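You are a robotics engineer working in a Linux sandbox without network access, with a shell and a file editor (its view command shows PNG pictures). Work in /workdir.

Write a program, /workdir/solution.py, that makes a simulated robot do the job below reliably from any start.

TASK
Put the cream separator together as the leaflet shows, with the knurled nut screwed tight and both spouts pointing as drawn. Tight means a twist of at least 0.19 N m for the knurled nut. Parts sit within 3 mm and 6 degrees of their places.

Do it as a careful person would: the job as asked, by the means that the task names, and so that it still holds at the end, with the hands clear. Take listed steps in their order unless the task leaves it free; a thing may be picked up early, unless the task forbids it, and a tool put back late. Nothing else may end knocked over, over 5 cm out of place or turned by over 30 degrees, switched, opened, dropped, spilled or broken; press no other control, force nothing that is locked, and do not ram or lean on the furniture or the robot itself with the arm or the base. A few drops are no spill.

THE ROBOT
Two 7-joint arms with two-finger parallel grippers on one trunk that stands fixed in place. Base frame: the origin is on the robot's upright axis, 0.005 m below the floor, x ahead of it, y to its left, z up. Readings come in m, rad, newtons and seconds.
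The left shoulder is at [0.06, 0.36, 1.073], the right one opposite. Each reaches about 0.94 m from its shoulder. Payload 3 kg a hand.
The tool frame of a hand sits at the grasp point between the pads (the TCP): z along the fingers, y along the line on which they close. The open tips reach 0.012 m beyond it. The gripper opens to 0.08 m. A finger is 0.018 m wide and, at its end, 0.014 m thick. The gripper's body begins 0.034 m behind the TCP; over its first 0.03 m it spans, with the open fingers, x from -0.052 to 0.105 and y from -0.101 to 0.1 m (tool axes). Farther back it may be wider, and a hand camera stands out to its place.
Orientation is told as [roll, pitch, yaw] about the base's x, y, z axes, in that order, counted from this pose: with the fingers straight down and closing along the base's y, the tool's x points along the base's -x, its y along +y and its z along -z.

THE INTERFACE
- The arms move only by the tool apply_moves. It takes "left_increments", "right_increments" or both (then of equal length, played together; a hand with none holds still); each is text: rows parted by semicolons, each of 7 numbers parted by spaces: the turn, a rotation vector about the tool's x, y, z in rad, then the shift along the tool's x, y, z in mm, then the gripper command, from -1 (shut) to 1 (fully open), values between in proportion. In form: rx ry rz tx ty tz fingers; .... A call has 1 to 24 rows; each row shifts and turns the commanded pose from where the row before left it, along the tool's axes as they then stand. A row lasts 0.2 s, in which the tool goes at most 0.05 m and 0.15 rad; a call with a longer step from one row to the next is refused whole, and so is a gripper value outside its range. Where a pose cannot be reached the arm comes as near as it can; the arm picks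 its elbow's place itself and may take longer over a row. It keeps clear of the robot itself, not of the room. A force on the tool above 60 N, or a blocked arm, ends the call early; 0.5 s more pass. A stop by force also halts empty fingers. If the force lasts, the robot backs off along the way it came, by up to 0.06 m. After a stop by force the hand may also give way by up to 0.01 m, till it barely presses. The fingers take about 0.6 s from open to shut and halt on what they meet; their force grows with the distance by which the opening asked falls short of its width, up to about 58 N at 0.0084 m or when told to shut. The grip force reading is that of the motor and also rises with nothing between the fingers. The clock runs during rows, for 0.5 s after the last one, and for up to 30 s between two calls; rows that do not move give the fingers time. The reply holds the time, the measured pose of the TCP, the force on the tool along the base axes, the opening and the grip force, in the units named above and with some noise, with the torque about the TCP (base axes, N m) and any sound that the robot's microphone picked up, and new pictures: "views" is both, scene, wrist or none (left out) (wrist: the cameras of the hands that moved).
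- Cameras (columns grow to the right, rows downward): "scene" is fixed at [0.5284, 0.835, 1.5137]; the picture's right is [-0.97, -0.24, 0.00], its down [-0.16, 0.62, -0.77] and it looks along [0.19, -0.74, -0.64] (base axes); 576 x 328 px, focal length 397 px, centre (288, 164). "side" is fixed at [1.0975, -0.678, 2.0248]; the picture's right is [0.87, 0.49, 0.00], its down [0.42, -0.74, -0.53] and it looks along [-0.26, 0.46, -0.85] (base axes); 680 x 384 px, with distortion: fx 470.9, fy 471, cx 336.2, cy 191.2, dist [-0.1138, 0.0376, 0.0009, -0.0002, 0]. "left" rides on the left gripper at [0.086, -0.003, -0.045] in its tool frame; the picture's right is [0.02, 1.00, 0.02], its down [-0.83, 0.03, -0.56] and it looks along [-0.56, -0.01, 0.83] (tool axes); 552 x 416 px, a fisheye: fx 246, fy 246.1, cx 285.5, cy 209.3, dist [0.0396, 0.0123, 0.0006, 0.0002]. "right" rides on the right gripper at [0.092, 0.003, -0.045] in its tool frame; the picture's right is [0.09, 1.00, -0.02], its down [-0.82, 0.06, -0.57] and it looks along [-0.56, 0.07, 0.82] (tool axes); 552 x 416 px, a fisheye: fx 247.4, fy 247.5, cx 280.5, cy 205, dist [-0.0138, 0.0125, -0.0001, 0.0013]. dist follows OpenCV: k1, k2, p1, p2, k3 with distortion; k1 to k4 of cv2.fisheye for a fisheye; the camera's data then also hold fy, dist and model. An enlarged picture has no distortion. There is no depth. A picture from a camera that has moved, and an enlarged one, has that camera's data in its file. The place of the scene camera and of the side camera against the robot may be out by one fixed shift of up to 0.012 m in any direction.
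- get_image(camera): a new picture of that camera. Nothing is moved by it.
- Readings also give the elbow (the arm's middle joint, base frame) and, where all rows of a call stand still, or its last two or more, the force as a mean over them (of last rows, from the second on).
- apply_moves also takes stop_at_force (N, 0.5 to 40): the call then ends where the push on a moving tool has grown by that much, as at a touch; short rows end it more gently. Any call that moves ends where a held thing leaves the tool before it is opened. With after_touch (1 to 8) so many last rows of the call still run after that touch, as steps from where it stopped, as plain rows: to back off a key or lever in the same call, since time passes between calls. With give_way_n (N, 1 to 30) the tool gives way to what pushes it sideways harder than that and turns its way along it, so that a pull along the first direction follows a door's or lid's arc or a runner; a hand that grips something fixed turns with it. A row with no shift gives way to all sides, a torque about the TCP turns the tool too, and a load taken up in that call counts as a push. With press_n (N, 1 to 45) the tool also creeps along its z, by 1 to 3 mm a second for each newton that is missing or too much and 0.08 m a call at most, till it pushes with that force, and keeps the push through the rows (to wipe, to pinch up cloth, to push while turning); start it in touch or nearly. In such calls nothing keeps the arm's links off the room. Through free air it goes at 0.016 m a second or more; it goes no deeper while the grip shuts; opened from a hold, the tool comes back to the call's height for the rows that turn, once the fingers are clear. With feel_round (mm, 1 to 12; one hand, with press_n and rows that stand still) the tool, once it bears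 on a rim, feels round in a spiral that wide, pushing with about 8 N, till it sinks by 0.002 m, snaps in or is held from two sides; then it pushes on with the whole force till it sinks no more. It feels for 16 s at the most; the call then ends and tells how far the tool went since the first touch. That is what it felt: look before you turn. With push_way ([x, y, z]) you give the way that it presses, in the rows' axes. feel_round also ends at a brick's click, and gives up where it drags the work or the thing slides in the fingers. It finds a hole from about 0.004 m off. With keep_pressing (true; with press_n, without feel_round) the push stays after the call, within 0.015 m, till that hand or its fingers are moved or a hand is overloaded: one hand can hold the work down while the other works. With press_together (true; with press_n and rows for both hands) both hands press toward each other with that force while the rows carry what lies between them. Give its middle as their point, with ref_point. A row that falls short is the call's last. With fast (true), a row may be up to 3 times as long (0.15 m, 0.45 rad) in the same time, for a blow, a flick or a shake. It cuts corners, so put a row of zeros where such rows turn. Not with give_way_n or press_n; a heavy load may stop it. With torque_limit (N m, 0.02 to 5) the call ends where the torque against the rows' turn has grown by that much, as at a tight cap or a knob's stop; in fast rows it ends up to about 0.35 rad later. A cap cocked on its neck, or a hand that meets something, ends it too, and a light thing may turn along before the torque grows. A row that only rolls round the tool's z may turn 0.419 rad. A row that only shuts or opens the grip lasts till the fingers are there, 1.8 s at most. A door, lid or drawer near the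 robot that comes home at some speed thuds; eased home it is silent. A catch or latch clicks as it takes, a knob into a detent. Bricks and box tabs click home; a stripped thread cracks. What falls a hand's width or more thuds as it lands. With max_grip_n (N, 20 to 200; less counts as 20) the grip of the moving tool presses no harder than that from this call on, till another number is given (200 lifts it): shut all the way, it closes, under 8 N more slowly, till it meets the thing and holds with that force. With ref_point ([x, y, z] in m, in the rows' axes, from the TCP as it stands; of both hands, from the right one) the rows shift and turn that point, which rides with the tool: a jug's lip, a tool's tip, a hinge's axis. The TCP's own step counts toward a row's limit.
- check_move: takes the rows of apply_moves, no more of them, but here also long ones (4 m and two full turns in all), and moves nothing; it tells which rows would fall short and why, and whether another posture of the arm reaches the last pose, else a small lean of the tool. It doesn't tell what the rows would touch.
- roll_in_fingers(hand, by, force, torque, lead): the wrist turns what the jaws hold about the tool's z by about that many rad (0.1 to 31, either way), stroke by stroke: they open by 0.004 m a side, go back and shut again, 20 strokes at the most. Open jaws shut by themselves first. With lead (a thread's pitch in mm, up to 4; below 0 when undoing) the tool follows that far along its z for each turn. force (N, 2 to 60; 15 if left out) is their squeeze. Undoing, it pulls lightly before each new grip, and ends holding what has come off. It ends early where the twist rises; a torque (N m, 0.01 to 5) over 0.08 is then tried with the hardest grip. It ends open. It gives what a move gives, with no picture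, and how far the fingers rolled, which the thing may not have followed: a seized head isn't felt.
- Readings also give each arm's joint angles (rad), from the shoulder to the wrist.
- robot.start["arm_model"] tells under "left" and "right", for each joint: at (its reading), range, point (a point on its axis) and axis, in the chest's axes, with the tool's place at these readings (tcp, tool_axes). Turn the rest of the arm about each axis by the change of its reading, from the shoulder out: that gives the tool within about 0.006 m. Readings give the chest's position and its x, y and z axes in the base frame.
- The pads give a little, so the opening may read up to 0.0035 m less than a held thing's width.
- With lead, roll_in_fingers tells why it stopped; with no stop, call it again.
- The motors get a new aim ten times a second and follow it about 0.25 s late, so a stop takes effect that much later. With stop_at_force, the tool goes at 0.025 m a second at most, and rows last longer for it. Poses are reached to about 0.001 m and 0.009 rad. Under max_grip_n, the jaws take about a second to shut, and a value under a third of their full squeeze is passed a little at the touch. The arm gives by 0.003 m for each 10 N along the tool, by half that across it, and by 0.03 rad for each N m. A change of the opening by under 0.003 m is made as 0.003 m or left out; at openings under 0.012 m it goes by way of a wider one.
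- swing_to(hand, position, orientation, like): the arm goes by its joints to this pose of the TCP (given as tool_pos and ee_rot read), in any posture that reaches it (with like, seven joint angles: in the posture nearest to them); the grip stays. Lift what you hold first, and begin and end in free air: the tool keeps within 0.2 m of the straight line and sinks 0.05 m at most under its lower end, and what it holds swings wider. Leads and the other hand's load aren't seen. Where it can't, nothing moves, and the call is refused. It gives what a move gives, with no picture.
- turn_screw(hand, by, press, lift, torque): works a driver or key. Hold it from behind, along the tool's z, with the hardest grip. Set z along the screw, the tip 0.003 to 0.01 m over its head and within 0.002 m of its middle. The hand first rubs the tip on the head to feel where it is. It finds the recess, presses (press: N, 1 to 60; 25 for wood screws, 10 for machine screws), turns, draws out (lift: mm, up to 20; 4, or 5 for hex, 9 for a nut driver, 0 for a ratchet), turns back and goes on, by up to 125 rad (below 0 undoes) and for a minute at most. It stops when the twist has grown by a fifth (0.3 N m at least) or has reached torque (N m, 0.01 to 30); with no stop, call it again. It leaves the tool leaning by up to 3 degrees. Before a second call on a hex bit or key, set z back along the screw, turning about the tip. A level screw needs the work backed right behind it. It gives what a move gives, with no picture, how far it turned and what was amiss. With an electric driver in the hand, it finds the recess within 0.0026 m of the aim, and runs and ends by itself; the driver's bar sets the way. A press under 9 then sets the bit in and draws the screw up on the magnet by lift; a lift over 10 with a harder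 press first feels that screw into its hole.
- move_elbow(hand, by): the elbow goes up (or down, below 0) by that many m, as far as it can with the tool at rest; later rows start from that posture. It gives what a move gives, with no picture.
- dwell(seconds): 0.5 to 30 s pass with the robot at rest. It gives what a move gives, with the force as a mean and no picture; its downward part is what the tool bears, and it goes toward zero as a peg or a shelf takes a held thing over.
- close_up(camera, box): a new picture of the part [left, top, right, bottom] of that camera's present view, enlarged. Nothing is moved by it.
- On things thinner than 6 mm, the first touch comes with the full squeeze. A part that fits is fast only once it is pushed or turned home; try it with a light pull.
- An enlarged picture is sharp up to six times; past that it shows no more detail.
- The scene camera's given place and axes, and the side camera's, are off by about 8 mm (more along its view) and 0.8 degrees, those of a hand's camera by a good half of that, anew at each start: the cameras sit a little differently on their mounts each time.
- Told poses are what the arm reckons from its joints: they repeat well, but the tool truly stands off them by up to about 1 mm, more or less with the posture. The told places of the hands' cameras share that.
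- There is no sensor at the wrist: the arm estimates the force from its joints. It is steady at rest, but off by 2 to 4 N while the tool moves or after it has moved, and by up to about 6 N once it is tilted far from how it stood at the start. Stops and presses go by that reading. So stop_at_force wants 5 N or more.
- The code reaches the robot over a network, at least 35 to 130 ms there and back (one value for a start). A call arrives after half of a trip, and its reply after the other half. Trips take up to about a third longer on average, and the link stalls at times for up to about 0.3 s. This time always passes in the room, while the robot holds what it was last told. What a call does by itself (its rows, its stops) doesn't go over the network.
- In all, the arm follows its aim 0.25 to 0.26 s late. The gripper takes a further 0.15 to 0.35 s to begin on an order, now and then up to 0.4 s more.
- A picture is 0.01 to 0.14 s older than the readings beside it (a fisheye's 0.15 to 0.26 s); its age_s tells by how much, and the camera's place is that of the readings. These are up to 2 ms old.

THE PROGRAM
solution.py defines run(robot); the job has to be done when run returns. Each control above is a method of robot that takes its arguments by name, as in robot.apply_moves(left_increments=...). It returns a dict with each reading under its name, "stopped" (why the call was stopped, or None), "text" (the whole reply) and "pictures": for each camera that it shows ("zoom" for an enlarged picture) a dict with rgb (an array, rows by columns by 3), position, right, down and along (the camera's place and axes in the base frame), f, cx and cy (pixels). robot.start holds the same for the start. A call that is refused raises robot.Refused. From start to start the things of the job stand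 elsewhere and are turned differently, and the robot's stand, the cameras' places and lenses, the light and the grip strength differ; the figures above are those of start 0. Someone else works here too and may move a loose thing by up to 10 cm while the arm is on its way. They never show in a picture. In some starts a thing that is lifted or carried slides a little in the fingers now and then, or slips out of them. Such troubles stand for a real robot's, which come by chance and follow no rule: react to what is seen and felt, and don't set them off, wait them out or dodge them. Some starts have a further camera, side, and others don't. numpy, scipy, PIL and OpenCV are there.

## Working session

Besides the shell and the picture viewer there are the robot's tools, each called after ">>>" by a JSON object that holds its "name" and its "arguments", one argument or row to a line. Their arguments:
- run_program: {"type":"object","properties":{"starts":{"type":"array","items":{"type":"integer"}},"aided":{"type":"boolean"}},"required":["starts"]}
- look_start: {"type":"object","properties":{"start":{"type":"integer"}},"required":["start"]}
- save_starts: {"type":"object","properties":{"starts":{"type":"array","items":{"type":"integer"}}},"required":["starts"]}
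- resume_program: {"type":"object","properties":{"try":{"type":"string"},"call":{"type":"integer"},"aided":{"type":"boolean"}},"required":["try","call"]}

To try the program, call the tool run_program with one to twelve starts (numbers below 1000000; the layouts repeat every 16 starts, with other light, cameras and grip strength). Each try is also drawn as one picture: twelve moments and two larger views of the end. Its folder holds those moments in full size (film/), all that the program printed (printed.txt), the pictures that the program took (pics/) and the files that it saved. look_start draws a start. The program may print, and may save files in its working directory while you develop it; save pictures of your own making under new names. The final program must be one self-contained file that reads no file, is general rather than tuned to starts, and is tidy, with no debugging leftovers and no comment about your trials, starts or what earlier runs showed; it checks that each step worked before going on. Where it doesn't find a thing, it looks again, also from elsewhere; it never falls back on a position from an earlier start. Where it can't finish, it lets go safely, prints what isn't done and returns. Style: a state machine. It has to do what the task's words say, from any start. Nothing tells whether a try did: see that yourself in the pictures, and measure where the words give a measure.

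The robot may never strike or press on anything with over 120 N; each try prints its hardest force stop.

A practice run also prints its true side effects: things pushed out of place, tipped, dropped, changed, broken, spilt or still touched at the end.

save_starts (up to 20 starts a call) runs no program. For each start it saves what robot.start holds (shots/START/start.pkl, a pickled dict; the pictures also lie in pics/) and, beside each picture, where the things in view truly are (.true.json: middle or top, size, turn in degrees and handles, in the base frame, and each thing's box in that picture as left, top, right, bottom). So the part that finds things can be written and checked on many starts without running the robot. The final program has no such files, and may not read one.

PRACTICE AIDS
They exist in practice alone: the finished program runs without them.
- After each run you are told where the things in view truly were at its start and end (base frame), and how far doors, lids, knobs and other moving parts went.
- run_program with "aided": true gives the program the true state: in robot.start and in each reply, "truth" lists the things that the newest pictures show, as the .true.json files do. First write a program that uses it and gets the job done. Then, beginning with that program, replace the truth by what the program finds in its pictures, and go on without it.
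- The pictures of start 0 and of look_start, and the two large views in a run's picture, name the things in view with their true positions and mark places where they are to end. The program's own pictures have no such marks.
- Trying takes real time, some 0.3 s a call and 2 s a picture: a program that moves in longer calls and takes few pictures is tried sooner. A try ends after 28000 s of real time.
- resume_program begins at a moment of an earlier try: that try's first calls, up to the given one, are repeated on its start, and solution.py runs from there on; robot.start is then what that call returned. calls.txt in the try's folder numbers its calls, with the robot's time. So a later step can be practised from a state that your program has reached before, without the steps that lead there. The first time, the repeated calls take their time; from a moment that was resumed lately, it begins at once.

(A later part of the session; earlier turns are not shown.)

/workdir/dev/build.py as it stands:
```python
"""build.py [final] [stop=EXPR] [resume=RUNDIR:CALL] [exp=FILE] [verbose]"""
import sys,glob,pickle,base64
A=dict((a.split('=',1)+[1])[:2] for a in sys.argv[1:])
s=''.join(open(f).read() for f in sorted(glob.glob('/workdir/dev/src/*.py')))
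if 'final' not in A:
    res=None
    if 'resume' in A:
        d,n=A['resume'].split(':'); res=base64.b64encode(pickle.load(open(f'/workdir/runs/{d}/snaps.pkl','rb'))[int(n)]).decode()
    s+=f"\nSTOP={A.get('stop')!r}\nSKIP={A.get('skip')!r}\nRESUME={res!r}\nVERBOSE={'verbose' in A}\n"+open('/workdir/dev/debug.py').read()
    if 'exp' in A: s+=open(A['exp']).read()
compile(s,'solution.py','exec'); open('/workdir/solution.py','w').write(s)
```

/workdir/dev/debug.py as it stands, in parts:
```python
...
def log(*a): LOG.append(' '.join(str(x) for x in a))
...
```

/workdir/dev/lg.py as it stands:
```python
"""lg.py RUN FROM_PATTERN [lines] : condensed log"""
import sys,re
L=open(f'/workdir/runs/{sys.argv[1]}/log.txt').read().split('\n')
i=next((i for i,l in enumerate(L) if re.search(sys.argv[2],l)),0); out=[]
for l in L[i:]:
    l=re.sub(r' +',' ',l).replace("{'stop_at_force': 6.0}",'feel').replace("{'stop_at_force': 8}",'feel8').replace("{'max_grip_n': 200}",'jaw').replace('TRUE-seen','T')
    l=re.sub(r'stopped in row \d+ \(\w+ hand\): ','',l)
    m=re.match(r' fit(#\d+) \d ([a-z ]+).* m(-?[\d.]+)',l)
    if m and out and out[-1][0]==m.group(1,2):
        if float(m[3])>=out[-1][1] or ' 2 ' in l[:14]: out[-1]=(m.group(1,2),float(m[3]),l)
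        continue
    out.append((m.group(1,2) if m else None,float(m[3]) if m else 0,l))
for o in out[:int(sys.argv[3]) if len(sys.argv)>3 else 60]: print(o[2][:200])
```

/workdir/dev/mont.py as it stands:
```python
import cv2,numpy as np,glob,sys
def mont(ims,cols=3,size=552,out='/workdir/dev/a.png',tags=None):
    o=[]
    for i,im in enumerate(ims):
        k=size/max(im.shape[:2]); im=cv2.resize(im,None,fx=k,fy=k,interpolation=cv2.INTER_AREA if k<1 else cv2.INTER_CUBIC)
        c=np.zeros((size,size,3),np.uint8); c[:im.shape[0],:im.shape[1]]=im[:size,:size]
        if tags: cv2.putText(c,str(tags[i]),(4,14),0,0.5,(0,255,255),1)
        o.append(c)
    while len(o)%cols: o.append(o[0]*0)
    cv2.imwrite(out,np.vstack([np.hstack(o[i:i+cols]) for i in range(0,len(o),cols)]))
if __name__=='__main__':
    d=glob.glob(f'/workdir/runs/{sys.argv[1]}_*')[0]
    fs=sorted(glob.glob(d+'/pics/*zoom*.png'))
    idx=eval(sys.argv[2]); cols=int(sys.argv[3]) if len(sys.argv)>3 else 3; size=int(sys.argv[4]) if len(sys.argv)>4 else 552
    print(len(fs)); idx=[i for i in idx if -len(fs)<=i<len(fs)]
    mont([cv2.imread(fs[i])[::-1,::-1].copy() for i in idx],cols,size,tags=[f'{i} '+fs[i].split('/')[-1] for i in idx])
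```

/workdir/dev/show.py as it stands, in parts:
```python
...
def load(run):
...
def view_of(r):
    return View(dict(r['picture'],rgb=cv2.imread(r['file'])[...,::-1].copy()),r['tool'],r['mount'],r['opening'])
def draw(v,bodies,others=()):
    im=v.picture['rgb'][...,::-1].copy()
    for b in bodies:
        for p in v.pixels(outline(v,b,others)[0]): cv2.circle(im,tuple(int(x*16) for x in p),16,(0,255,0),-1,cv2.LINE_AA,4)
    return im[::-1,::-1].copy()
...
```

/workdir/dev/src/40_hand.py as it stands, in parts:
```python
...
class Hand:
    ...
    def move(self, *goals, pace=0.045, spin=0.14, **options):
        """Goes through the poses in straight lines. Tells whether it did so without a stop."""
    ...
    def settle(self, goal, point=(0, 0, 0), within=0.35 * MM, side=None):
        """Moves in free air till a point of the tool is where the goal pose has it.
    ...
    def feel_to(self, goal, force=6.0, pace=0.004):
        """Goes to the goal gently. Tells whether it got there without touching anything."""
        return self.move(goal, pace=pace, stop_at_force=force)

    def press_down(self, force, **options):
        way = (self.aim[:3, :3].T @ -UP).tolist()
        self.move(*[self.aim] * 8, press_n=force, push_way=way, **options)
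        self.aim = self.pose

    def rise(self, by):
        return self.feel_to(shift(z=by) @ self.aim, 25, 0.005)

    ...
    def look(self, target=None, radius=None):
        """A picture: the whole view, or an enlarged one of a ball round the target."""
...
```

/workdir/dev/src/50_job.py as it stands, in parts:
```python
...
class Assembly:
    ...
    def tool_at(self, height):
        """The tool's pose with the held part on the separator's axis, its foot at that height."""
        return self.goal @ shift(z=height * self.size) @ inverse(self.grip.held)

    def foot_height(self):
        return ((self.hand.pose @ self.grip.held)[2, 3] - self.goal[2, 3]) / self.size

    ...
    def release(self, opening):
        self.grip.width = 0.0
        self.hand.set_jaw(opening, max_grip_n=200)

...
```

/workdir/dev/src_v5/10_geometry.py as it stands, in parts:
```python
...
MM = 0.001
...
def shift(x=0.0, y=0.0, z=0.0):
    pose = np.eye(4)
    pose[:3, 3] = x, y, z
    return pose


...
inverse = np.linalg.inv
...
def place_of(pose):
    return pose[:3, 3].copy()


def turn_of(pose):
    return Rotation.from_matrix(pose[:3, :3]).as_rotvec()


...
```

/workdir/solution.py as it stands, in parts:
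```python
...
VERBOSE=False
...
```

```bash
cd /workdir/dev && sed -i "s|l=re.sub(r'stopped in row|l=re.sub(r\", 'push_way': \\\\[[^]]*\\\\]\",'',l).replace(\"{'stop_at_force': 6}\",'feel').replace(\"{'stop_at_force': 25}\",'rise').replace(\"{'max_grip_n': 40}\",'jaw40')\n    l=re.sub(r'stopped in row|" lg.py && for s in 27 28 32 33 35 36 37; do echo == $s; python3 lg.py 047_start$s "line_up tap" 18 | grep -v -E "^@|in hand|rise" | cut -c1-150; done; echo; python3 lg.py 047_start38 "let_go tap" 16 | cut -c1-150
```

```text
== 27
 fit#387 1 tap plug [ 707.8 36.4 1052.9] h94.2 t0.3 m0.71 T [ 0.1 -0.2 -0.2] yaw -86.0 tilt 0 z [1.053, 1.139]
 fit#388 1 milk tank [708.5 38.2 941.7] h-25.6 t0.0 m0.70 T [-0.5 -1.2 -0.9] yaw -87.0 tilt 0 z [0.941, 1.024]
 #394 feel [ 708.5 37.2 1034.8] F [-0.5, -0.1, -2.2] Tz 0.25 o 0.0125 33.4 touch
 #395 {'press_n': 30} [ 709.4 37.7 1026.6] F [-2.9, 0.6, 29.6] Tz 0.2 o 0.0125 33.5 
 #396 jaw [ 709.8 37.8 1026. ] F [-1.0, -0.4, 2.7] Tz 0.14 o 0.0247 0.1 
 fit#399 1 tap plug [710.4 37.8 945.5] h94.6 t0.3 m0.77 T [-0.2 -0.9 0.2] yaw -86.0 tilt 0 z [0.945, 1.032]

== 28
 fit#468 1 tap plug [ 707.3 -89.7 1020.1] h81.9 t0.9 m0.73 T [0.2 0.3 0.8] yaw -99.0 tilt 0 z [1.021, 1.099]
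 fit#469 1 milk tank [707.8 -89.6 922.5] h-23.5 t0.0 m0.68 T [ 0.2 0.6 -0.6] yaw -106.0 tilt 0 z [0.922, 0.997]
 #473 feel [ 708. -89.5 1017.7] F [1.3, 1.3, -0.1] Tz -0.05 o 0.0107 41.2 touch
 #474 {'stop_at_force': 12} [ 708.6 -89.4 1001.6] F [1.4, 1.9, 8.2] Tz 0.0 o 0.0107 40.9 
 #475 {'press_n': 30} [709.1 -88.9 998.5] F [-2.5, -0.6, 30.1] Tz -0.1 o 0.0107 40.8 
 #476 jaw [710. -89.4 998.5] F [2.2, 1.4, 0.3] Tz -0.12 o 0.0237 0.0 
 fit#479 1 tap plug [710.7 -89.4 925.3] h81.2 t0.7 m0.81 T [-0.3 0.4 0.6] yaw -99.0 tilt 1 z [0.926, 1.005]
 fit#481 2 tap plug [710.6 -89.5 925.4] h81.2 t0.6 m0.79 T [-0.2 0.6 0.5] yaw -99.0 tilt 1 z [0.926, 1.005]
 fit#483 1 tap plug [710.5 -89.7 925.6] h81.0 t0.5 m0.84 T [-0.2 0.7 0.3] yaw -99.0 tilt 1 z [0.926, 1.005]
== 32
 fit#513 1 tap plug [ 725.5 -0.9 1027.9] h88.6 t0.7 m0.75 T [ 0.5 -1.5 0.2] yaw -92.0 tilt 0 z [1.028, 1.11]
 fit#514 1 milk tank [725.1 -1.3 925.7] h-31.5 t0.0 m0.50 T [-0.1 -1.7 0.4] yaw -116.0 tilt 0 z [0.926, 1.004]
 #518 feel [ 725.6 -2.1 1027. ] F [1.4, 2.4, 2.5] Tz 0.01 o 0.012 32.2 touch
 #519 {'stop_at_force': 12} [ 725.5 -2. 1020.7] F [1.0, 2.3, 2.3] Tz 0.05 o 0.012 32.3 touch
 #520 {'press_n': 30} [ 726.8 -1.9 1006.2] F [0.3, -1.8, 27.4] Tz -0.03 o 0.012 33.2 
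 #521 jaw [ 726.8 -1.9 1006. ] F [1.1, -0.4, 1.0] Tz 0.1 o 0.024 0.1 
 fit#524 1 tap plug [727.3 -0.5 929.7] h88.4 t0.4 m0.78 T [-0. -1.6 0.5] yaw -92.0 tilt 1 z [0.93, 1.012]
 fit#526 2 tap plug [727.3 -0.7 930.7] h88.3 t0.6 m0.74 T [ 0. -1. -0.5] yaw -92.0 tilt 1 z [0.93, 1.012]
 fit#528 1 tap plug [727. -0.7 930. ] h88.2 t0.2 m0.78 T [ 0.1 -1.2 0.2] yaw -92.0 tilt 1 z [0.93, 1.012]
== 33
 fit#401 1 tap plug [ 742.5 18.3 1048.7] h-91.4 t0.4 m0.72 T [ 0.6 -0.5 0.2] yaw -92.0 tilt 0 z [1.048, 1.135]
 fit#402 1 milk tank [744.9 20.1 940.3] h-17.0 t0.0 m0.75 T [ 1.1 -1.1 -1.3] yaw -146.0 tilt 0 z [0.94, 1.021]
 #408 feel [ 745.4 20.1 1046.7] F [0.5, -1.7, 1.8] Tz -0.01 o 0.0126 37.7 touch
 #409 {'stop_at_force': 12} [ 745.2 19.9 1046.7] F [1.1, -1.3, 1.2] Tz -0.01 o 0.0126 38.0 touch
 #410 {'press_n': 10, 'feel_round': 3} [ 745.1 23.1 1044.5] F [-0.5, -3.2, 9.5] Tz 0.02 o 0.0126 37.6 the right tool went since the first touch: [0.00
 #411 {'stop_at_force': 12} [ 744.3 23.3 1044.4] F [1.1, -1.2, 1.9] Tz 0.0 o 0.0126 38.0 touch
 #412 {'press_n': 30} [ 744.5 23.5 1043.3] F [-2.1, -1.3, 29.4] Tz 0.12 o 0.0126 37.9 
 #413 {'press_n': 44} [ 745. 23.6 1031.6] F [-4.3, -3.3, 39.1] Tz 0.26 o 0.0126 37.7 
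 #414 jaw [ 746.3 23. 1031.1] F [-0.5, -0.4, 1.4] Tz 0.08 o 0.0245 0.1 
 fit#417 1 tap plug [745.9 20.6 950.8] h-92.0 t1.7 m0.73 T [ 1.1 -0.9 0.1] yaw -92.0 tilt 2 z [0.95, 1.037]
 fit#419 2 tap plug [745.8 20.8 950.4] h-92.0 t1.8 m0.73 T [ 1.1 -1.2 0.5] yaw -92.0 tilt 2 z [0.95, 1.037]
== 35
 fit#396 1 tap plug [ 723. -47.9 1019.6] h87.5 t0.3 m0.71 T [ 0.8 -0.1 0.4] yaw -93.0 tilt 0 z [1.02, 1.098]
 fit#397 1 milk tank [725.2 -47. 921.1] h-32.5 t0.0 m0.61 T [ 0.8 0. -0.3] yaw -132.0 tilt 0 z [0.921, 0.996]
 #400 feel [ 726.2 -47. 1010.1] F [-1.1, -1.1, -1.2] Tz -0.13 o 0.0107 32.5 touch
 #401 {'press_n': 30} [726.7 -46.8 997.5] F [-3.8, -3.9, 29.2] Tz 0.08 o 0.0107 32.7 
 #402 jaw [727.7 -46.3 997.6] F [-0.8, -1.4, 0.6] Tz -0.14 o 0.0238 0.0 
 fit#405 1 tap plug [727.6 -47. 925.2] h87.1 t0.2 m0.71 T [ 0.5 0.1 -0.3] yaw -93.0 tilt 0 z [0.925, 1.003]
 fit#407 2 tap plug [727.4 -46.7 924.8] h87.4 t0.1 m0.73 T [ 0.5 -0.2 0.2] yaw -93.0 tilt 0 z [0.925, 1.003]
 fit#409 1 tap plug [727.5 -46.8 924.3] h87.2 t0.4 m0.80 T [ 0.3 -0.4 0.6] yaw -93.0 tilt 0 z [0.925, 1.003]

== 36
 fit#449 1 tap plug [ 723.1 -34.6 1002.4] h-94.0 t0.1 m0.79 T [ 0.9 -0.4 0.6] yaw -94.0 tilt 0 z [1.003, 1.081]
 fit#450 1 milk tank [722.8 -37.6 904.3] h-18.7 t0.0 m0.73 T [ 1.2 -0.4 -0.5] yaw -113.0 tilt 0 z [0.904, 0.978]
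 #452 feel [ 722.7 -37. 1000.6] F [0.4, -1.6, 3.1] Tz -0.01 o 0.0107 35.8 touch
 #453 {'stop_at_force': 12} [ 722.9 -37. 1000.6] F [0.6, -2.0, 1.7] Tz 0.0 o 0.0107 35.8 touch
 #454 {'press_n': 10, 'feel_round': 3} [722.6 -34.6 998.8] F [-1.7, -2.1, 8.5] Tz 0.0 o 0.0107 35.7 the right tool went since the first touch: [-0.000
 #455 {'stop_at_force': 12} [723.4 -34.2 994.9] F [-0.3, -0.9, 0.4] Tz -0.16 o 0.0107 36.4 touch
 #456 {'press_n': 30} [723.6 -34.7 991.2] F [-3.0, -2.1, 27.1] Tz -0.08 o 0.0107 36.2 
 #457 {'press_n': 44} [724.2 -34. 980.5] F [-4.2, -4.1, 44.2] Tz 0.02 o 0.0107 36.4 
 #458 jaw [725.5 -34. 980. ] F [-0.1, -1.2, 1.7] Tz -0.03 o 0.0238 0.1 
 fit#461 1 tap plug [725.4 -33.8 907. ] h-93.7 t0.1 m0.79 T [ 0.6 -0.2 0.9] yaw -94.0 tilt 0 z [0.908, 0.986]
 fit#463 2 tap plug [725.3 -33.9 907.1] h-93.7 t0.2 m0.78 T [ 0.6 -0.2 0.8] yaw -94.0 tilt 0 z [0.908, 0.986]
== 37
 fit#419 1 tap plug [ 680.9 -192.5 1008. ] h-104.7 t0.5 m0.70 T [0.2 0.2 0.2] yaw -105.0 tilt 0 z [1.008, 1.084]
 fit#420 1 milk tank [ 680.1 -192.4 916.6] h-14.8 t0.0 m0.54 T [0.9 0.4 0.5] yaw -80.0 tilt 0 z [0.917, 0.989]
 #426 feel [ 680.3 -193. 1015.6] F [1.1, 1.1, 1.1] Tz -0.08 o 0.0104 32.2 touch
 #427 {'stop_at_force': 12} [ 680.4 -192.9 1015.5] F [0.7, 1.2, -0.6] Tz -0.06 o 0.0104 31.9 touch
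 #428 {'press_n': 10, 'feel_round': 3} [ 680.9 -190. 1013.2] F [0.5, -0.7, 8.4] Tz 0.07 o 0.0104 31.4 the right tool went since the first touch: [0.00
 #429 {'stop_at_force': 12} [ 681.2 -190.8 1013.3] F [1.4, 0.1, 1.8] Tz 0.05 o 0.0104 32.2 touch
 #430 {'press_n': 30} [ 681.7 -190.1 1009.8] F [-2.2, -3.5, 29.7] Tz 0.0 o 0.0104 31.6 
 #431 {'press_n': 44} [ 682.9 -189.4 1001.1] F [-2.6, -3.9, 39.4] Tz 0.09 o 0.0107 32.8 
 #432 jaw [ 683.5 -188.7 1000.7] F [0.7, -0.6, 0.6] Tz 0.1 o 0.0235 0.0 
 fit#435 1 tap plug [ 680.8 -190. 925.4] h-105.0 t3.4 m0.73 T [0.1 1.3 0.9] yaw -105.0 tilt 3 z [0.925, 1.002]
 fit#437 2 tap plug [ 680.8 -189.8 925.9] h-105.2 t3.1 m0.70 T [0.2 1.5 0.3] yaw -105.0 tilt 3 z [0.925, 1.002]

@448 t894 r1584 let_go tap plug right
 #449 jaw [746.2 0.1 993.8] F [-0.5, -1.0, -0.4] Tz -0.01 o 0.0233 0.0 
 #450 rise [ 744.8 -0. 1014.7] F [-0.1, -0.6, -2.1] Tz -0.26 o 0.0233 0.1 
@450 t898 r1592 check tap plug right
 fit#452 1 tap plug [746.1 -1. 921. ] h91.6 t1.0 m0.81 T [-0.2 -0.7 0.1] yaw -88.0 tilt 1 z [0.921, 0.997]
 fit#454 2 tap plug [746. -0.7 921.3] h91.6 t0.5 m0.78 T [-0.2 -0.6 -0.2] yaw -88.0 tilt 1 z [0.921, 0.997]
 fit#456 1 tap plug [745.8 -1. 921.7] h91.5 t0.7 m0.77 T [-0.1 -0.3 -0.6] yaw -88.0 tilt 1 z [0.921, 0.997]
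@456 t908 r1603 choose tap plug right
 grip right yaw 92 lean 0.30 reach 0.043 room 0.143
@456 t908 r1603 approach tap plug right
 fit#458 1 tap plug [746.2 -0.6 921.6] h91.6 t0.0 m0.74 T [-0.2 -0.4 -0.4] yaw -88.0 tilt 1 z [0.921, 0.997]
 fit#460 2 tap plug [746.1 -0.7 921.7] h91.6 t0.0 m0.68 T [-0.1 -0.3 -0.5] yaw -88.0 tilt 1 z [0.921, 0.997]
@460 t914 r1608 take tap plug right
 #463 feel8 [746.5 -0.3 994.5] F [-0.4, -0.9, 0.0] Tz -0.14 o 0.0275 0.0 
 #464 jaw40 [746.4 0. 994.7] F [1.1, -0.8, 0.5] Tz -0.12 o 0.0103 36.8 
@464 t920 r1614 turn_plug tap plug right
```

```bash
cd /workdir/dev && cat > x7.py <<'E'

def tr(spy, names):
    return ' | '.join('%s %s t%s z%s' % (t['name'], np.array(t['centre'])*1e3, t.get('tilt'), t.get('foot_top_z')) for t in spy.last if t['name'] in names)
def experiment(job, spy):
    hand = job.hand; g0 = job.goal.copy()
    log('goal', place_of(g0)*1e3, 'base', place_of(hand.base.pose)*1e3)
    for dx, dy in [(1.0,-1.5),(0,0),(1,-0.5),(0,-1.5),(2,-1.5),(1,-2.5)]:
        job.goal = shift(dx*MM, dy*MM) @ g0
        hand.settle(job.tool_at(216), place_of(job.grip.held))
        log('OFFSET', dx, dy, 'tip', place_of(hand.pose @ job.grip.held)*1e3)
        hand.feel_to(shift(z=-0.027) @ hand.aim, 6, 0.002)
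        hand.look(place_of(hand.pose @ job.grip.held), 0.03)
        log('  foot %.1f' % job.foot_height(), place_of(hand.pose @ job.grip.held)*1e3, tr(spy, ('tap plug', 'milk tank')))
        hand.move(shift(z=0.003) @ hand.aim, pace=0.001)
        hand.look(place_of(hand.pose @ job.grip.held), 0.03)
        log('  up %.1f' % job.foot_height(), tr(spy, ('tap plug', 'milk tank')))
        hand.move(job.tool_at(216), pace=0.002)
E
python3 build.py resume=047_start33:402 exp=x7.py
```

```text
(no output)
```

>>> {"name": "resume_program", "arguments": {
  "try": "047_start33",
  "call": 402,
  "aided": true
}}

```text
start 33: the program ran to its end; ended at 852 s after 47 calls; force stops 0; side effects: sep plug is still touched; picture: runs/048_start33/film.png
truly, at the start (base frame, m): bowl bottom middle [0.602, 0.013, 0.787], turned -122.0 degrees; rubber ring middle [0.695, -0.195, 0.77]; cone disc middle [0.608, -0.133, 0.777], turned 74.0 degrees; cone disc middle [0.622, -0.211, 0.777], turned -114.0 degrees; cone disc middle [0.636, -0.288, 0.777], turned -59.0 degrees; cone disc middle [0.65, -0.366, 0.777], turned 59.0 degrees; top disc middle [0.682, -0.12, 0.783], turned -108.0 degrees; bowl hood middle [0.892, -0.083, 0.775], turned -118.0 degrees; milk spout middle [0.838, 0.407, 0.776], turned -124.0 degrees; cream spout middle [0.884, -0.233, 0.767], turned 90.0 degrees; float chamber middle [0.851, 0.121, 0.772], turned -118.0 degrees; float middle [0.613, 0.094, 0.764], turned -50.0 degrees; milk tank middle [0.653, 0.322, 0.789], turned -128.0 degrees; tap plug middle [0.724, -0.352, 0.802], turned 161.0 degrees; knurled nut middle [0.691, -0.289, 0.765], turned 69.0 degrees; drying board middle [0.666, -0.243, 0.768], turned -80.0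 degrees
truly, at the end (base frame, m): bowl bottom middle [0.745, 0.018, 0.863], turned -161.0 degrees; rubber ring middle [0.745, 0.016, 0.834]; cone disc middle [0.745, 0.018, 0.843], turned 63.0 degrees; cone disc middle [0.745, 0.018, 0.848], turned -87.0 degrees; cone disc middle [0.745, 0.018, 0.852], turned -57.0 degrees; cone disc middle [0.745, 0.018, 0.857], turned 63.0 degrees; top disc middle [0.745, 0.018, 0.868], turned -117.0 degrees; bowl hood middle [0.745, 0.018, 0.862], turned -117.0 degrees; milk spout middle [0.728, 0.05, 0.845], turned 119.0 degrees; cream spout middle [0.727, -0.012, 0.885], turned -121.0 degrees; float chamber middle [0.746, 0.018, 0.922], turned -132.0 degrees; float middle [0.746, 0.018, 0.927], turned -52.0 degrees; milk tank middle [0.746, 0.018, 0.99], turned -146.0 degrees; tap plug middle [0.747, 0.017, 1.018], turned -93.0 degrees; knurled nut middle [0.745, 0.018, 0.896], turned -117.0 degrees; drying board middle [0.666, -0.242, 0.768], turned -80.0 degrees
done 14, real 109 s
```

```bash
cd /workdir/dev && r=$(ls ../runs | tail -1); echo $r; python3 lg.py $r "^" 60
```

```text
048_start33
goal [744.9 20.1 748.2] base [743.7 18.7 748.2]
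OFFSET 1.0 -1.5 tip [746.4 18.7 975.3]
 #408 feel [ 746.1 18.5 1047.1] F [-0.7, -1.0, 2.5] Tz 0.04 o 0.0126 37.1 touch
 foot 206.5 [745.9 18.4 965.3] milk tank [746. 18. 980.] t0 z[0.94, 1.021] | tap plug [ 747. 18. 1008.] t0 z[0.965, 1.051]
 up 208.0 milk tank [746. 18. 983.] t0 z[0.941, 1.024] | tap plug [ 747. 18. 1010.] t0 z[0.967, 1.054]
OFFSET 0 0 tip [744.8 20.3 975.1]
 #414 feel [ 745.4 20.5 1046.9] F [-0.5, -0.2, -2.1] Tz -0.06 o 0.0126 37.4 touch
 foot 206.3 [745.2 20.2 965.1] milk tank [745. 20. 981.] t0 z[0.94, 1.022] | tap plug [ 746. 20. 1008.] t0 z[0.965, 1.052]
 up 209.1 milk tank [746. 20. 983.] t0 z[0.942, 1.024] | tap plug [ 746. 20. 1011.] t0 z[0.968, 1.054]
OFFSET 1 -0.5 tip [746. 19.4 975.6]
 #420 feel [ 746.6 20.1 1046.9] F [-1.3, -0.2, -1.6] Tz 0.04 o 0.0126 37.4 touch
 foot 206.3 [746.4 19.8 965.1] milk tank [746. 20. 981.] t0 z[0.94, 1.022] | tap plug [ 747. 19. 1008.] t0 z[0.965, 1.052]
 up 208.4 milk tank [746. 20. 983.] t0 z[0.942, 1.024] | tap plug [ 747. 19. 1011.] t0 z[0.967, 1.054]
OFFSET 0 -1.5 tip [745.1 18.9 975.3]
 #427 feel [ 744.7 19.3 1046.8] F [0.2, -0.4, -0.7] Tz 0.0 o 0.0126 37.6 touch
 foot 206.2 [744.5 19. 965. ] milk tank [744. 19. 981.] t0 z[0.94, 1.022] | tap plug [ 745. 19. 1008.] t0 z[0.965, 1.052]
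 up 208.9 milk tank [745. 19. 983.] t0 z[0.942, 1.024] | tap plug [ 745. 19. 1011.] t0 z[0.968, 1.054]
OFFSET 2 -1.5 tip [747. 18.9 975.6]
 #437 feel [ 747. 18.4 1046.9] F [0.0, -0.8, -1.5] Tz 0.08 o 0.0126 37.6 touch
 foot 206.3 [746.8 18.3 965.1] milk tank [747. 18. 981.] t0 z[0.94, 1.022] | tap plug [ 747. 18. 1008.] t0 z[0.965, 1.052]
 up 209.1 milk tank [747. 18. 983.] t0 z[0.942, 1.024] | tap plug [ 748. 18. 1011.] t0 z[0.968, 1.054]
OFFSET 1 -2.5 tip [746. 17.7 975.8]
 #445 feel [ 745.7 17.8 1046.8] F [0.3, -0.6, -0.8] Tz 0.07 o 0.0126 37.5 touch
 foot 206.2 [745.5 17.7 965. ] milk tank [746. 17. 981.] t0 z[0.939, 1.022] | tap plug [ 746. 17. 1008.] t0 z[0.965, 1.052]
 up 208.8 milk tank [746. 18. 983.] t0 z[0.942, 1.024] | tap plug [ 746. 17. 1011.] t0 z[0.968, 1.054]
```

```bash
cd /workdir/dev && for s in 27 28 33 35; do grep -A4 "@.*let_go tap" ../runs/047_start$s/log.txt | head -3 | cut -c1-130; done; cat > x7.py <<'E'

def tr(spy, names):
    return ' | '.join('%s %s t%s z%s' % (t['name'], np.array(t['centre'])*1e3, t.get('tilt'), t.get('foot_top_z')) for t in spy.last if t['name'] in names)
def experiment(job, spy):
    global VERBOSE
    hand = job.hand
    def st(tag):
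        hand.look(place_of(hand.pose @ job.grip.held), 0.03)
        log(tag, 'foot %.1f' % job.foot_height(), place_of(hand.pose @ job.grip.held)*1e3, 'rot', turn_of(hand.pose @ inverse(job.tool_at(200)))*1e3, tr(spy, ('tap plug', 'milk tank')))
    hand.settle(job.tool_at(264), place_of(job.grip.held)); VERBOSE=True
    hand.feel_to(job.tool_at(184), 6); st('touch')
    for f in (20, 33, 45):
        hand.press_down(f); log(hand.reply['text'][-300:].replace('\n',' / ')) if f==20 else 0; st('press')
        hand.move(hand.aim); st('zero')
        hand.move(job.tool_at(job.foot_height())); st('back')
    job.release(0.024); st('open')
    hand.move(shift(z=0.01) @ hand.aim); hand.move(shift(z=0.01) @ hand.aim); hand.rise(0.03); st('up')
E
python3 build.py resume=047_start33:402 exp=x7.py
```

```text
@395 t746 r987 let_go tap plug right
      #396  {'max_grip_n': 200} [ 709.8   37.8 1026. ] F [-1.0, -0.4, 2.7] Tz 0.14 o 0.0247 0.1 
      #397  {'stop_at_force': 25} [ 709.7   37.  1056.5] F [-0.7, -0.6, -0.3] Tz -0.23 o 0.0247 0.0 
@475 t984 r1359 let_go tap plug right
      #476  {'max_grip_n': 200} [710.  -89.4 998.5] F [2.2, 1.4, 0.3] Tz -0.12 o 0.0237 0.0 
      #477  {'stop_at_force': 25} [ 708.8  -90.  1030.3] F [0.4, 0.5, 0.5] Tz -0.25 o 0.0237 0.1 
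@413 t831 r1341 let_go tap plug right
      #414  {'max_grip_n': 200} [ 746.3   23.  1031.1] F [-0.5, -0.4, 1.4] Tz 0.08 o 0.0245 0.1 
      #415  {'stop_at_force': 25} [ 745.5   24.3 1057.7] F [-0.4, -1.2, 0.5] Tz -0.11 o 0.0245 0.0 
@401 t798 r1363 let_go tap plug right
      #402  {'max_grip_n': 200} [727.7 -46.3 997.6] F [-0.8, -1.4, 0.6] Tz -0.14 o 0.0238 0.0 
      #403  {'stop_at_force': 25} [ 726.4  -47.2 1027.5] F [0.4, -0.8, -1.8] Tz -0.05 o 0.0238 0.1 
```

>>> {"name": "resume_program", "arguments": {
  "try": "047_start33",
  "call": 402,
  "aided": true
}}

```text
start 33: the program ran to its end; ended at 828 s after 30 calls; force stops 0; side effects: the hand isn't clear of sep plug; picture: runs/049_start33/film.png
truly, at the start (base frame, m): bowl bottom middle [0.602, 0.013, 0.787], turned -122.0 degrees; rubber ring middle [0.695, -0.195, 0.77]; cone disc middle [0.608, -0.133, 0.777], turned 74.0 degrees; cone disc middle [0.622, -0.211, 0.777], turned -114.0 degrees; cone disc middle [0.636, -0.288, 0.777], turned -59.0 degrees; cone disc middle [0.65, -0.366, 0.777], turned 59.0 degrees; top disc middle [0.682, -0.12, 0.783], turned -108.0 degrees; bowl hood middle [0.892, -0.083, 0.775], turned -118.0 degrees; milk spout middle [0.838, 0.407, 0.776], turned -124.0 degrees; cream spout middle [0.884, -0.233, 0.767], turned 90.0 degrees; float chamber middle [0.851, 0.121, 0.772], turned -118.0 degrees; float middle [0.613, 0.094, 0.764], turned -50.0 degrees; milk tank middle [0.653, 0.322, 0.789], turned -128.0 degrees; tap plug middle [0.724, -0.352, 0.802], turned 161.0 degrees; knurled nut middle [0.691, -0.289, 0.765], turned 69.0 degrees; drying board middle [0.666, -0.243, 0.768], turned -80.0 degrees
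truly, at the end (base frame, m): milk spout middle [0.728, 0.05, 0.845], turned 119.0 degrees; cream spout middle [0.728, -0.012, 0.885], turned -121.0 degrees; float chamber middle [0.747, 0.019, 0.922], turned -132.0 degrees; milk tank middle [0.747, 0.02, 0.98], turned -146.0 degrees; tap plug middle [0.747, 0.02, 0.994], turned -93.0 degrees; drying board middle [0.666, -0.242, 0.768], turned -80.0 degrees; leaflet middle [1.116, 0.14, 0.878], turned -91.0 degrees
done 14, real 82 s
```

```bash
cd /workdir/dev && r=$(ls ../runs | tail -1); echo $r; python3 lg.py $r "^" 60
```

```text
049_start33
 #407 feel [ 744.5 20.4 1046.9] F [0.1, -0.7, 3.3] Tz 0.16 o 0.0126 37.8 touch
touch foot 206.3 [744.7 20.3 965.1] rot [-1. -0.6 3.2] milk tank [745. 19. 980.] t0 z[0.94, 1.021] | tap plug [ 745. 20. 1008.] t0 z[0.965, 1.051]
 #409 {'press_n': 20} [ 744.3 20.3 1046.9] F [-2.3, -1.9, 19.5] Tz 0.16 o 0.0126 37.7 
force: 37.7 / right_joint angles: [-0.051, 0.853, 0.801, 1.164, -0.276, 1.101, -0.944] / right_elbow: [0.338, -0.3148, 1.2382] / right joints allow a turn about the tool's z of: [3.316, -2.967] / ches
press foot 206.3 [744.7 20.2 965.1] rot [-0.1 -3.4 2.1] milk tank [745. 19. 980.] t0 z[0.94, 1.021] | tap plug [ 745. 20. 1008.] t0 z[0.965, 1.051]
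 #411 {} [ 744.4 20.3 1046.9] F [-2.1, -1.9, 19.6] Tz 0.16 o 0.0126 37.7 
zero foot 206.3 [744.9 20.2 965.1] rot [-0.2 -5.3 1.3] milk tank [745. 19. 980.] t0 z[0.94, 1.021] | tap plug [ 745. 20. 1008.] t0 z[0.965, 1.051]
 #413 {} [ 744.7 20.2 1046.8] F [-2.9, -1.1, 19.7] Tz 0.16 o 0.0126 37.9 
back foot 206.2 [745.1 20.3 965. ] rot [ 1.8 -3.5 2.1] milk tank [746. 19. 980.] t0 z[0.94, 1.021] | tap plug [ 745. 19. 1008.] t0 z[0.965, 1.051]
 #415 {'press_n': 33} [ 745.6 20.5 1041.6] F [-1.2, -0.3, 29.3] Tz 0.17 o 0.0126 37.8 
press foot 201.3 [746.6 20.8 959.8] rot [ 4.5 -11.1 1.1] milk tank [746. 19. 980.] t0 z[0.94, 1.021] | tap plug [ 746. 20. 1003.] t0 z[0.96, 1.046]
 #417 {} [ 745.4 20.4 1041.5] F [-1.2, -0.7, 29.2] Tz 0.17 o 0.0126 37.8 
zero foot 201.2 [746.5 20.7 959.7] rot [ 4.5 -12. 2.7] milk tank [746. 19. 980.] t0 z[0.94, 1.021] | tap plug [ 746. 20. 1003.] t0 z[0.96, 1.046]
 #419 {} [ 745.9 20.5 1041.4] F [-0.6, 0.0, 28.8] Tz 0.17 o 0.0126 38.1 
back foot 201.1 [746.2 20.8 959.6] rot [ 3.9 -2.7 0.4] milk tank [746. 19. 980.] t0 z[0.94, 1.021] | tap plug [ 746. 20. 1003.] t0 z[0.96, 1.046]
 #421 {'press_n': 45} [ 745.3 20.2 1032.3] F [-1.2, -0.5, 42.5] Tz -0.06 o 0.0126 37.5 
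press foot 192.5 [746.2 20.6 950.5] rot [ 5.6 -9.3 -0.2] milk tank [746. 19. 980.] t0 z[0.939, 1.021] | tap plug [746. 20. 994.] t0 z[0.951, 1.037]
 #423 {} [ 745.2 20.2 1032.2] F [-1.5, -0.6, 42.5] Tz -0.07 o 0.0126 36.9 
zero foot 192.4 [746.1 20.6 950.4] rot [ 5.6 -9.3 -0.2] milk tank [746. 19. 980.] t0 z[0.939, 1.021] | tap plug [746. 20. 994.] t0 z[0.951, 1.037]
 #425 {} [ 745. 20.2 1032.1] F [-1.3, -0.5, 44.0] Tz -0.03 o 0.0126 37.9 
back foot 192.3 [745.9 20.4 950.3] rot [ 3.6 -9.2 -2.2] milk tank [746. 19. 980.] t0 z[0.939, 1.021] | tap plug [746. 20. 994.] t1 z[0.951, 1.037]
 #427 jaw [ 746.4 19.9 1032. ] F [-0.5, -0.1, 1.6] Tz 0.07 o 0.0238 0.1 
open foot 192.2 [747.1 20.1 950.2] rot [ 3.7 -7.3 -3.4] milk tank [747. 20. 980.] t0 z[0.94, 1.021] | tap plug [747. 20. 994.] t1 z[0.951, 1.037]
 #429 {} [ 743.7 19.2 1015.7] F [-0.5, -1.3, 1.5] Tz 0.03 o 0.0238 0.0 
 #430 {} [ 743.7 19.4 1025.1] F [-0.1, -0.7, -0.2] Tz -0.13 o 0.0238 0.3 
 #431 rise [ 744.2 20. 1054.7] F [0.8, -0.5, -0.6] Tz -0.1 o 0.0238 0.0 
up foot 213.8 [742.7 19. 972.9] rot [-11. 19.5 -3.2] milk tank [747. 20. 980.] t0 z[0.94, 1.021] | tap plug [747. 20. 994.] t1 z[0.951, 1.037]
```

```bash
cd /workdir/dev && for s in 33 37 38; do echo == $s;  python3 lg.py 047_start$s "turn_plug" 200 | grep -E "press_n|fit.* 1 tap" | cut -c1-140 | head -7; done
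```

```text
== 33
 #434 {'press_n': 30} [ 748. 21.7 1032.7] F [-5.1, 3.1, 30.6] Tz 0.01 o 0.0126 37.7 
 #435 {'press_n': 44} [ 748.7 21.8 1026.2] F [-6.2, 2.1, 43.2] Tz -0.05 o 0.0126 37.5 
 fit#439 1 tap plug [747.9 18.1 944.5] h-92.0 t2.3 m0.79 T [ 0.5 0.3 -0.6] yaw -92.0 tilt 2 z [0.943, 1.031]
 fit#448 1 tap plug [748.1 19.8 944.5] h-92.0 t0.0 m0.62 T [ 0.9 0.2 -0.6] yaw -92.0 tilt 2 z [0.943, 1.031]
 fit#458 1 tap plug [ 742.7 14.5 1047.9] h-92.3 t3.3 m0.56 T [ 0.9 -0.9 0.1] yaw -92.0 tilt 2 z [1.047, 1.135]
 #466 {'press_n': 30} [ 744.5 18.4 1026.3] F [-5.5, -3.1, 27.4] Tz 0.05 o 0.0119 39.8 
 fit#470 1 tap plug [745. 18.2 943.4] h-91.7 t0.4 m0.76 T [ 1. -0.9 0.5] yaw -92.0 tilt 1 z [0.944, 1.031]
== 37
 #530 {'press_n': 30} [ 682.3 -190. 996.3] F [-6.1, -0.7, 29.9] Tz 0.0 o 0.0104 31.7 
 #531 {'press_n': 44} [ 682.6 -189.2 991.4] F [-8.1, -1.7, 45.1] Tz 0.08 o 0.0107 32.3 
 fit#535 1 tap plug [ 681.8 -191.6 920.6] h-104.6 t3.5 m0.79 T [0.6 0.9 0.7] yaw -105.0 tilt 3 z [0.92, 0.998]
 fit#539 1 tap plug [ 681.3 -191.3 921.3] h-104.9 t3.2 m0.81 T [ 1. 1. -0.1] yaw -105.0 tilt 3 z [0.92, 0.998]
 fit#541 1 tap plug [ 684.8 -188.3 920.5] h-104.9 t0.0 m0.51 T [-0.8 -0.7 0.6] yaw -105.0 tilt 3 z [0.92, 0.998]
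 #549 {'press_n': 30} [ 684.4 -190.4 992.4] F [-6.5, -1.8, 30.6] Tz 0.07 o 0.0104 32.6 
 fit#553 1 tap plug [ 682.3 -191.7 920.5] h-104.7 t3.2 m0.76 T [0.4 1. 0.7] yaw -104.0 tilt 3 z [0.92, 0.998]
== 38
 #466 {'press_n': 30} [747. -0.5 994.6] F [-6.1, -3.6, 31.1] Tz -0.08 o 0.0103 36.3 
 fit#470 1 tap plug [748.5 -1. 921.2] h91.9 t0.1 m0.81 T [-0.4 -0.1 -0.1] yaw -88.0 tilt 0 z [0.921, 0.997]
 fit#474 1 tap plug [748. -1.3 921.6] h91.8 t0.3 m0.78 T [-0. 0.1 -0.4] yaw -88.0 tilt 0 z [0.921, 0.997]
 fit#479 1 tap plug [748.2 -0.5 921.2] h92.1 t0.0 m0.81 T [-0.2 -0.5 0. ] yaw -88.0 tilt 0 z [0.921, 0.997]
 #488 {'press_n': 30} [748.7 -1.6 993.5] F [-7.3, 1.6, 30.1] Tz 0.12 o 0.0103 35.8 
 fit#492 1 tap plug [749.5 -1.1 920.6] h92.3 t0.2 m0.78 T [-0.5 -0.7 0.6] yaw -88.0 tilt 0 z [0.921, 0.997]
 fit#496 1 tap plug [749. -1.6 920.9] h92.4 t0.3 m0.80 T [-0.2 -0.3 0.2] yaw -88.0 tilt 0 z [0.921, 0.997]
```

```bash
cd /workdir/dev && cat > x7.py <<'E'

def tr(spy, names):
    return ' | '.join('%s %s t%s z%s' % (t['name'], np.array(t['centre'])*1e3, t.get('tilt'), t.get('foot_top_z')) for t in spy.last if t['name'] in names)
def experiment(job, spy):
    global VERBOSE
    hand = job.hand
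    def st(tag):
        hand.look(place_of(hand.pose @ job.grip.held), 0.03)
        log(tag, 'foot %.1f' % job.foot_height(), place_of(hand.pose @ job.grip.held)*1e3, 'rot', turn_of(hand.pose @ inverse(job.tool_at(200)))*1e3, tr(spy, ('tap plug', 'milk tank')))
    hand.settle(job.tool_at(264), place_of(job.grip.held))
    hand.feel_to(job.tool_at(184), 6); st('touch')
    out=[]
    for i in range(24):
        hand.move(shift(z=-0.0025) @ hand.aim); out.append('%.1f:%.0f(%.0f,%.0f)' % (job.foot_height(), hand.force[2], *hand.force[:2]))
        if hand.force[2] > 52: break
    log(*out[:12]); log(*out[12:]); st('end'); out=[]
    while hand.force[2] > 4:
        hand.move(shift(z=0.0003*hand.force[2]) @ hand.aim); out.append('%.1f:%.0f(%.0f,%.0f)' % (job.foot_height(), hand.force[2], *hand.force[:2]))
    log(*out); st('eased')
    job.release(0.024); st('open')
    hand.rise(0.05); st('up')
E
python3 build.py resume=047_start33:402 exp=x7.py
```

```text
(no output)
```

>>> {"name": "resume_program", "arguments": {
  "try": "047_start33",
  "call": 402,
  "aided": true
}}

```text
start 33: the program ran to its end; ended at 834 s after 41 calls; force stops 0; side effects: none; picture: runs/050_start33/film.png
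truly, at the start (base frame, m): bowl bottom middle [0.602, 0.013, 0.787], turned -122.0 degrees; rubber ring middle [0.695, -0.195, 0.77]; cone disc middle [0.608, -0.133, 0.777], turned 74.0 degrees; cone disc middle [0.622, -0.211, 0.777], turned -114.0 degrees; cone disc middle [0.636, -0.288, 0.777], turned -59.0 degrees; cone disc middle [0.65, -0.366, 0.777], turned 59.0 degrees; top disc middle [0.682, -0.12, 0.783], turned -108.0 degrees; bowl hood middle [0.892, -0.083, 0.775], turned -118.0 degrees; milk spout middle [0.838, 0.407, 0.776], turned -124.0 degrees; cream spout middle [0.884, -0.233, 0.767], turned 90.0 degrees; float chamber middle [0.851, 0.121, 0.772], turned -118.0 degrees; float middle [0.613, 0.094, 0.764], turned -50.0 degrees; milk tank middle [0.653, 0.322, 0.789], turned -128.0 degrees; tap plug middle [0.724, -0.352, 0.802], turned 161.0 degrees; knurled nut middle [0.691, -0.289, 0.765], turned 69.0 degrees; drying board middle [0.666, -0.243, 0.768], turned -80.0 degrees
truly, at the end (base frame, m): milk spout middle [0.728, 0.05, 0.845], turned 119.0 degrees; cream spout middle [0.727, -0.012, 0.885], turned -121.0 degrees; float chamber middle [0.745, 0.019, 0.922], turned -132.0 degrees; milk tank middle [0.744, 0.019, 0.98], turned -146.0 degrees; tap plug middle [0.745, 0.019, 0.987], turned -92.0 degrees; drying board middle [0.666, -0.242, 0.768], turned -80.0 degrees; leaflet middle [1.116, 0.14, 0.878], turned -91.0 degrees
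done 14, real 97 s
```

```bash
cd /workdir/dev && r=$(ls ../runs | tail -1); echo $r; python3 lg.py $r "^" 60
```

```text
050_start33
 #407 feel [ 744.5 20.4 1046.9] F [0.1, -0.7, 3.3] Tz 0.16 o 0.0126 37.8 touch
touch foot 206.3 [744.7 20.3 965.1] rot [-1. -0.6 3.2] milk tank [745. 19. 980.] t0 z[0.94, 1.021] | tap plug [ 745. 20. 1008.] t0 z[0.965, 1.051]
206.3:6(-1,-1) 206.3:11(-1,-1) 206.3:14(-1,-1) 206.3:18(-2,-2) 206.3:21(-2,-2) 206.3:26(-3,-2) 206.3:29(-3,-2) 204.7:30(-3,-3) 202.4:30(-2,-2) 200.3:30(-2,-1) 200.2:34(-3,-2) 200.1:37(-3,-1)
198.6:38(-2,-2) 196.5:38(-2,-3) 194.2:39(-4,-3) 192.5:39(-3,-2) 192.5:42(-4,-1) 186.3:36(-1,-1) 184.7:38(-2,-1) 183.5:39(-4,-2) 183.4:43(-5,-3) 177.5:37(-2,-3) 177.5:40(-1,-1) 177.4:44(-2,-2)
end foot 177.4 [747.9 22.2 934.7] rot [ 12.1 -20.6 -1.8] milk tank [746. 20. 980.] t0 z[0.939, 1.021] | tap plug [747. 20. 987.] t0 z[0.944, 1.03]
177.3:25(2,-1) 177.3:13(1,-0) 177.2:7(-0,-1) 177.2:4(0,-1) 177.3:3(0,-1)
eased foot 177.3 [744.9 21.1 934.6] rot [ 5.8 -4.6 3.7] milk tank [744. 19. 980.] t0 z[0.94, 1.021] | tap plug [745. 19. 987.] t0 z[0.944, 1.03]
 #440 jaw [ 744.4 20.3 1015.1] F [-0.2, -1.2, 0.8] Tz 0.06 o 0.0238 0.1 
open foot 176.1 [744.3 20.2 933.3] rot [-0.9 2.2 2.3] milk tank [744. 19. 980.] t0 z[0.94, 1.021] | tap plug [745. 19. 987.] t0 z[0.944, 1.03]
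 #442 rise [ 744.8 20.5 1065.8] F [0.5, -1.3, -0.2] Tz -0.08 o 0.0238 0.1 
up foot 224.3 [744.7 20.4 984. ] rot [-0.9 2.2 2.3] milk tank [744. 19. 980.] t0 z[0.94, 1.021] | tap plug [745. 19. 987.] t0 z[0.944, 1.03]
```

```bash
cd /workdir/dev && for s in 27 28 29 32 33 34 35 36 37 38; do python3 lg.py 047_start$s "^" 2000 | awk -v s=$s '/^@/{st=$4" "$5" "$6} /stop_at_force.: 12|feel_round/{ if (st !~ /tap/) print s, st, $0}' | cut -c1-200; done; echo; python3 lg.py 047_start32 "take rubber" 62 | cut -c1-140 | grep -v "^ [a-z ]* \[" 
```

```text
33 lower bowl hood  #250 {'stop_at_force': 12} [742.8 17.6 894.2] F [-1.0, -1.2, 0.1] Tz -0.1 o 0.0371 36.5 touch
33 lower bowl hood  #251 {'press_n': 10, 'feel_round': 3} [742.6 15.9 889.1] F [-0.8, 0.8, 0.8] Tz -0.14 o 0.0371 36.3 the right tool went since the first touch: [-0.0003, -0.0017, -0.0049] | it sank 
33 lower bowl hood  #252 {'stop_at_force': 12} [742.9 16.5 888.9] F [-0.9, 1.5, 3.8] Tz -0.16 o 0.0371 36.8 

@91 t179 r227 take rubber ring right
 #93 feel8 [ 675.2 -315.9 774.8] F [-0.5, 1.3, 0.1] Tz 0.11 o 0.0165 0.2 
 #94 jaw [ 675.3 -315.9 774.9] F [-0.3, 1.3, 0.1] Tz 0.1 o 0.0 50.0 the held thing left the tool; the commanded pose is now the measured one
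PRINT take: the rubber ring isn't between the fingers
@94 t184 r233 recover rubber ring right
 #96 rise [ 675.4 -315.9 855. ] F [-1.6, 1.0, -0.7] Tz 0.04 o 0.0165 0.1 
@96 t189 r238 look_for rubber ring right
PRINT look_for: the rubber ring wasn't found
@122 t244 r292 recover rubber ring left
 #124 rise [ 767.3 462.5 1074.6] F [0.7, 0.0, 1.0] Tz 0.01 o 0.08 0.0 
@124 t246 r293 look_for rubber ring left
PRINT look_for: the rubber ring wasn't found
@150 t301 r346 recover rubber ring left
 #152 rise [ 770.1 420.6 1075.2] F [0.4, -1.4, -0.4] Tz 0.12 o 0.08 0.1 
@152 t304 r347 survey rubber ring left
@181 t365 r419 choose rubber ring right
 grip right yaw 174 lean 0.00 reach 0.177 room -0.001
@181 t365 r419 look_for rubber ring right
@195 t393 r449 choose rubber ring right
 grip right yaw -6 lean 0.00 reach 0.177 room -0.001
@195 t393 r449 approach rubber ring right
 fit#197 1 rubber ring [ 680.2 -292.6 762.8] h0.0 t0.0 m0.51 T [-1.2 -0.4 1.4] yaw None tilt None z 0.767
 fit#199 2 rubber ring [ 678.5 -292.6 763.8] h0.0 t0.0 m0.36 T [ 0.5 -0.4 0.4] yaw None tilt None z 0.767
@199 t399 r456 take rubber ring right
 #203 feel8 [ 675.3 -319.5 775. ] F [0.0, 0.1, 2.8] Tz 0.03 o 0.0165 0.1 
 #204 jaw [ 675.3 -319.6 775.1] F [0.0, 0.0, 2.7] Tz 0.04 o 0.0025 2.7 
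 #205 rise [ 675.7 -319.4 780. ] F [0.5, 0.6, 0.0] Tz -0.05 o 0.0022 3.8 the held thing left the tool; the commanded pose is now the measure
PRINT take: the rubber ring didn't come up with the hand
@205 t407 r465 recover rubber ring right
 #206 rise [ 675.2 -319.5 859.9] F [-0.1, 1.5, -1.7] Tz -0.03 o 0.0022 3.7 
@206 t411 r472 carry rubber ring right
@207 t415 r479 line_up rubber ring right
 in hand: shift [0. 0. 0.] turn [-0. 0. -0.]
@207 t415 r479 lay_ring rubber ring right
 #209 feel [736.5 -31.9 850.9] F [1.0, -0.3, 2.0] Tz 0.15 o 0.0022 4.0 
 #213 jaw [737. -32.1 850.4] F [0.9, -1.0, 0.0] Tz 0.13 o 0.0065 0.0 
@214 t426 r502 check rubber ring right
 fit#216 1 rubber ring [725.6 -0.4 824.1] h26.6 t1.3 m0.76 T [ 0.4 -1.6 1.2] yaw None tilt None z 0.828
 fit#218 2 rubber ring [725.3 -0.5 824.5] h28.9 t0.9 m0.56 T [ 0.7 -1.5 0.7] yaw None tilt None z 0.828
@218 t433 r509 choose cone disc right
 grip right yaw -45 lean 0.00 reach 0.217 room 0.006
@218 t433 r510 approach cone disc right
 fit#221 1 cone disc [ 615. -206.9 764. ] h0.0 t0.0 m0.82 T [-0. -1.1 0.1] yaw -163.0 tilt 0 z [0.764, 0.78]
 fit#223 2 cone disc [ 615.1 -206.9 763.8] h0.0 t0.0 m0.81 T [-0.1 -1.1 0.2] yaw -163.0 tilt 0 z [0.764, 0.78]
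@223 t443 r519 take cone disc right
 #227 feel8 [ 615.2 -206.9 773.5] F [-1.7, -1.3, 1.4] Tz 0.1 o 0.064 0.1 
```

```bash
cd /workdir/dev && for s in 27 28 29 31 33 34 35 36 37 38; do echo -n "$s $(head -1 ../runs/047_start$s/log.txt | cut -c12-17)"; python3 lg.py 047_start$s "take rubber" 7 | grep -E "jaw|rise" | head -2 | sed 's/F \[[^]]*\] Tz [^ ]*//' | cut -c1-90 | tr '\n' ' '; echo; done; python3 - <<'E'
from show import *
ims=[];tags=[]
for run,ns in (('047_start32',[91,98,197,199]),('047_start31',range(95,140)),('047_start38',range(98,104))):
    k=0
    for r in load(run):
        if r['n'] in ns and 'file' in r and r['part'][0]=='rubber ring' and k<6:
            if run=='047_start31' and r['state']=='check' and k>1: continue
            ims.append(draw(view_of(r),[])); tags.append('%s %d %s'%(run[-2:],r['n'],r['state'])); k+=1
mont(ims[:12],4,380,tags=tags)
E
```

```text
27 1.057  #102 jaw [ 701.2 -212.5 780.6]  o 0.0018 2.6   #103 rise [ 701.5 -212.2 810.5]  o 0.0018 2.6  
28 0.953  #155 jaw [ 629.1 -356.6 778.4]  o 0.0021 5.6   #156 rise [ 629.5 -356.8 806.4]  o 0.0021 5.0  
29 1.007  #126 jaw [ 654.7 -330.4 777.9]  o 0.0018 2.6   #127 rise [ 654. -330.2 807.2]  o 0.0015 1.0  
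31 1.030  #100 jaw [ 666.2 -182.1 778. ]  o 0.0021 0.0   #101 rise [ 667. -182.8 806.4]  o 0.0021 0.3  
33 1.050  #114 jaw [ 698.5 -221.6 778.5]  o 0.0018 2.2   #115 rise [ 698.2 -221.9 808.8]  o 0.0018 2.0  
34 1.073  #118 jaw [ 702.9 -156.4 778.5]  o 0.002 0.2   #119 rise [ 702.4 -156.8 806.9]  o 0.002 0.8  
35 0.953  #100 jaw [ 643.2 -271.3 777.7]  o 0.0023 4.1   #101 rise [ 642.7 -271.1 805.9]  o 0.0023 3.8  
36 0.953  #115 jaw [ 641.9 -254.9 760.3]  o 0.002 4.9   #116 rise [ 641.9 -254.4 789.3]  o 0.002 5.7  
37 0.923  #120 jaw [ 569.7 -448.1 778.2]  o 0.002 6.2   #121 rise [ 569.3 -447.9 806.9]  o 0.002 6.0  
38 0.923  #114 jaw [ 676.2 -168.4 778.7]  o 0.0 59.8   #116 rise [ 676.5 -167.7 857.9]  o 0.0161 0.1  
```

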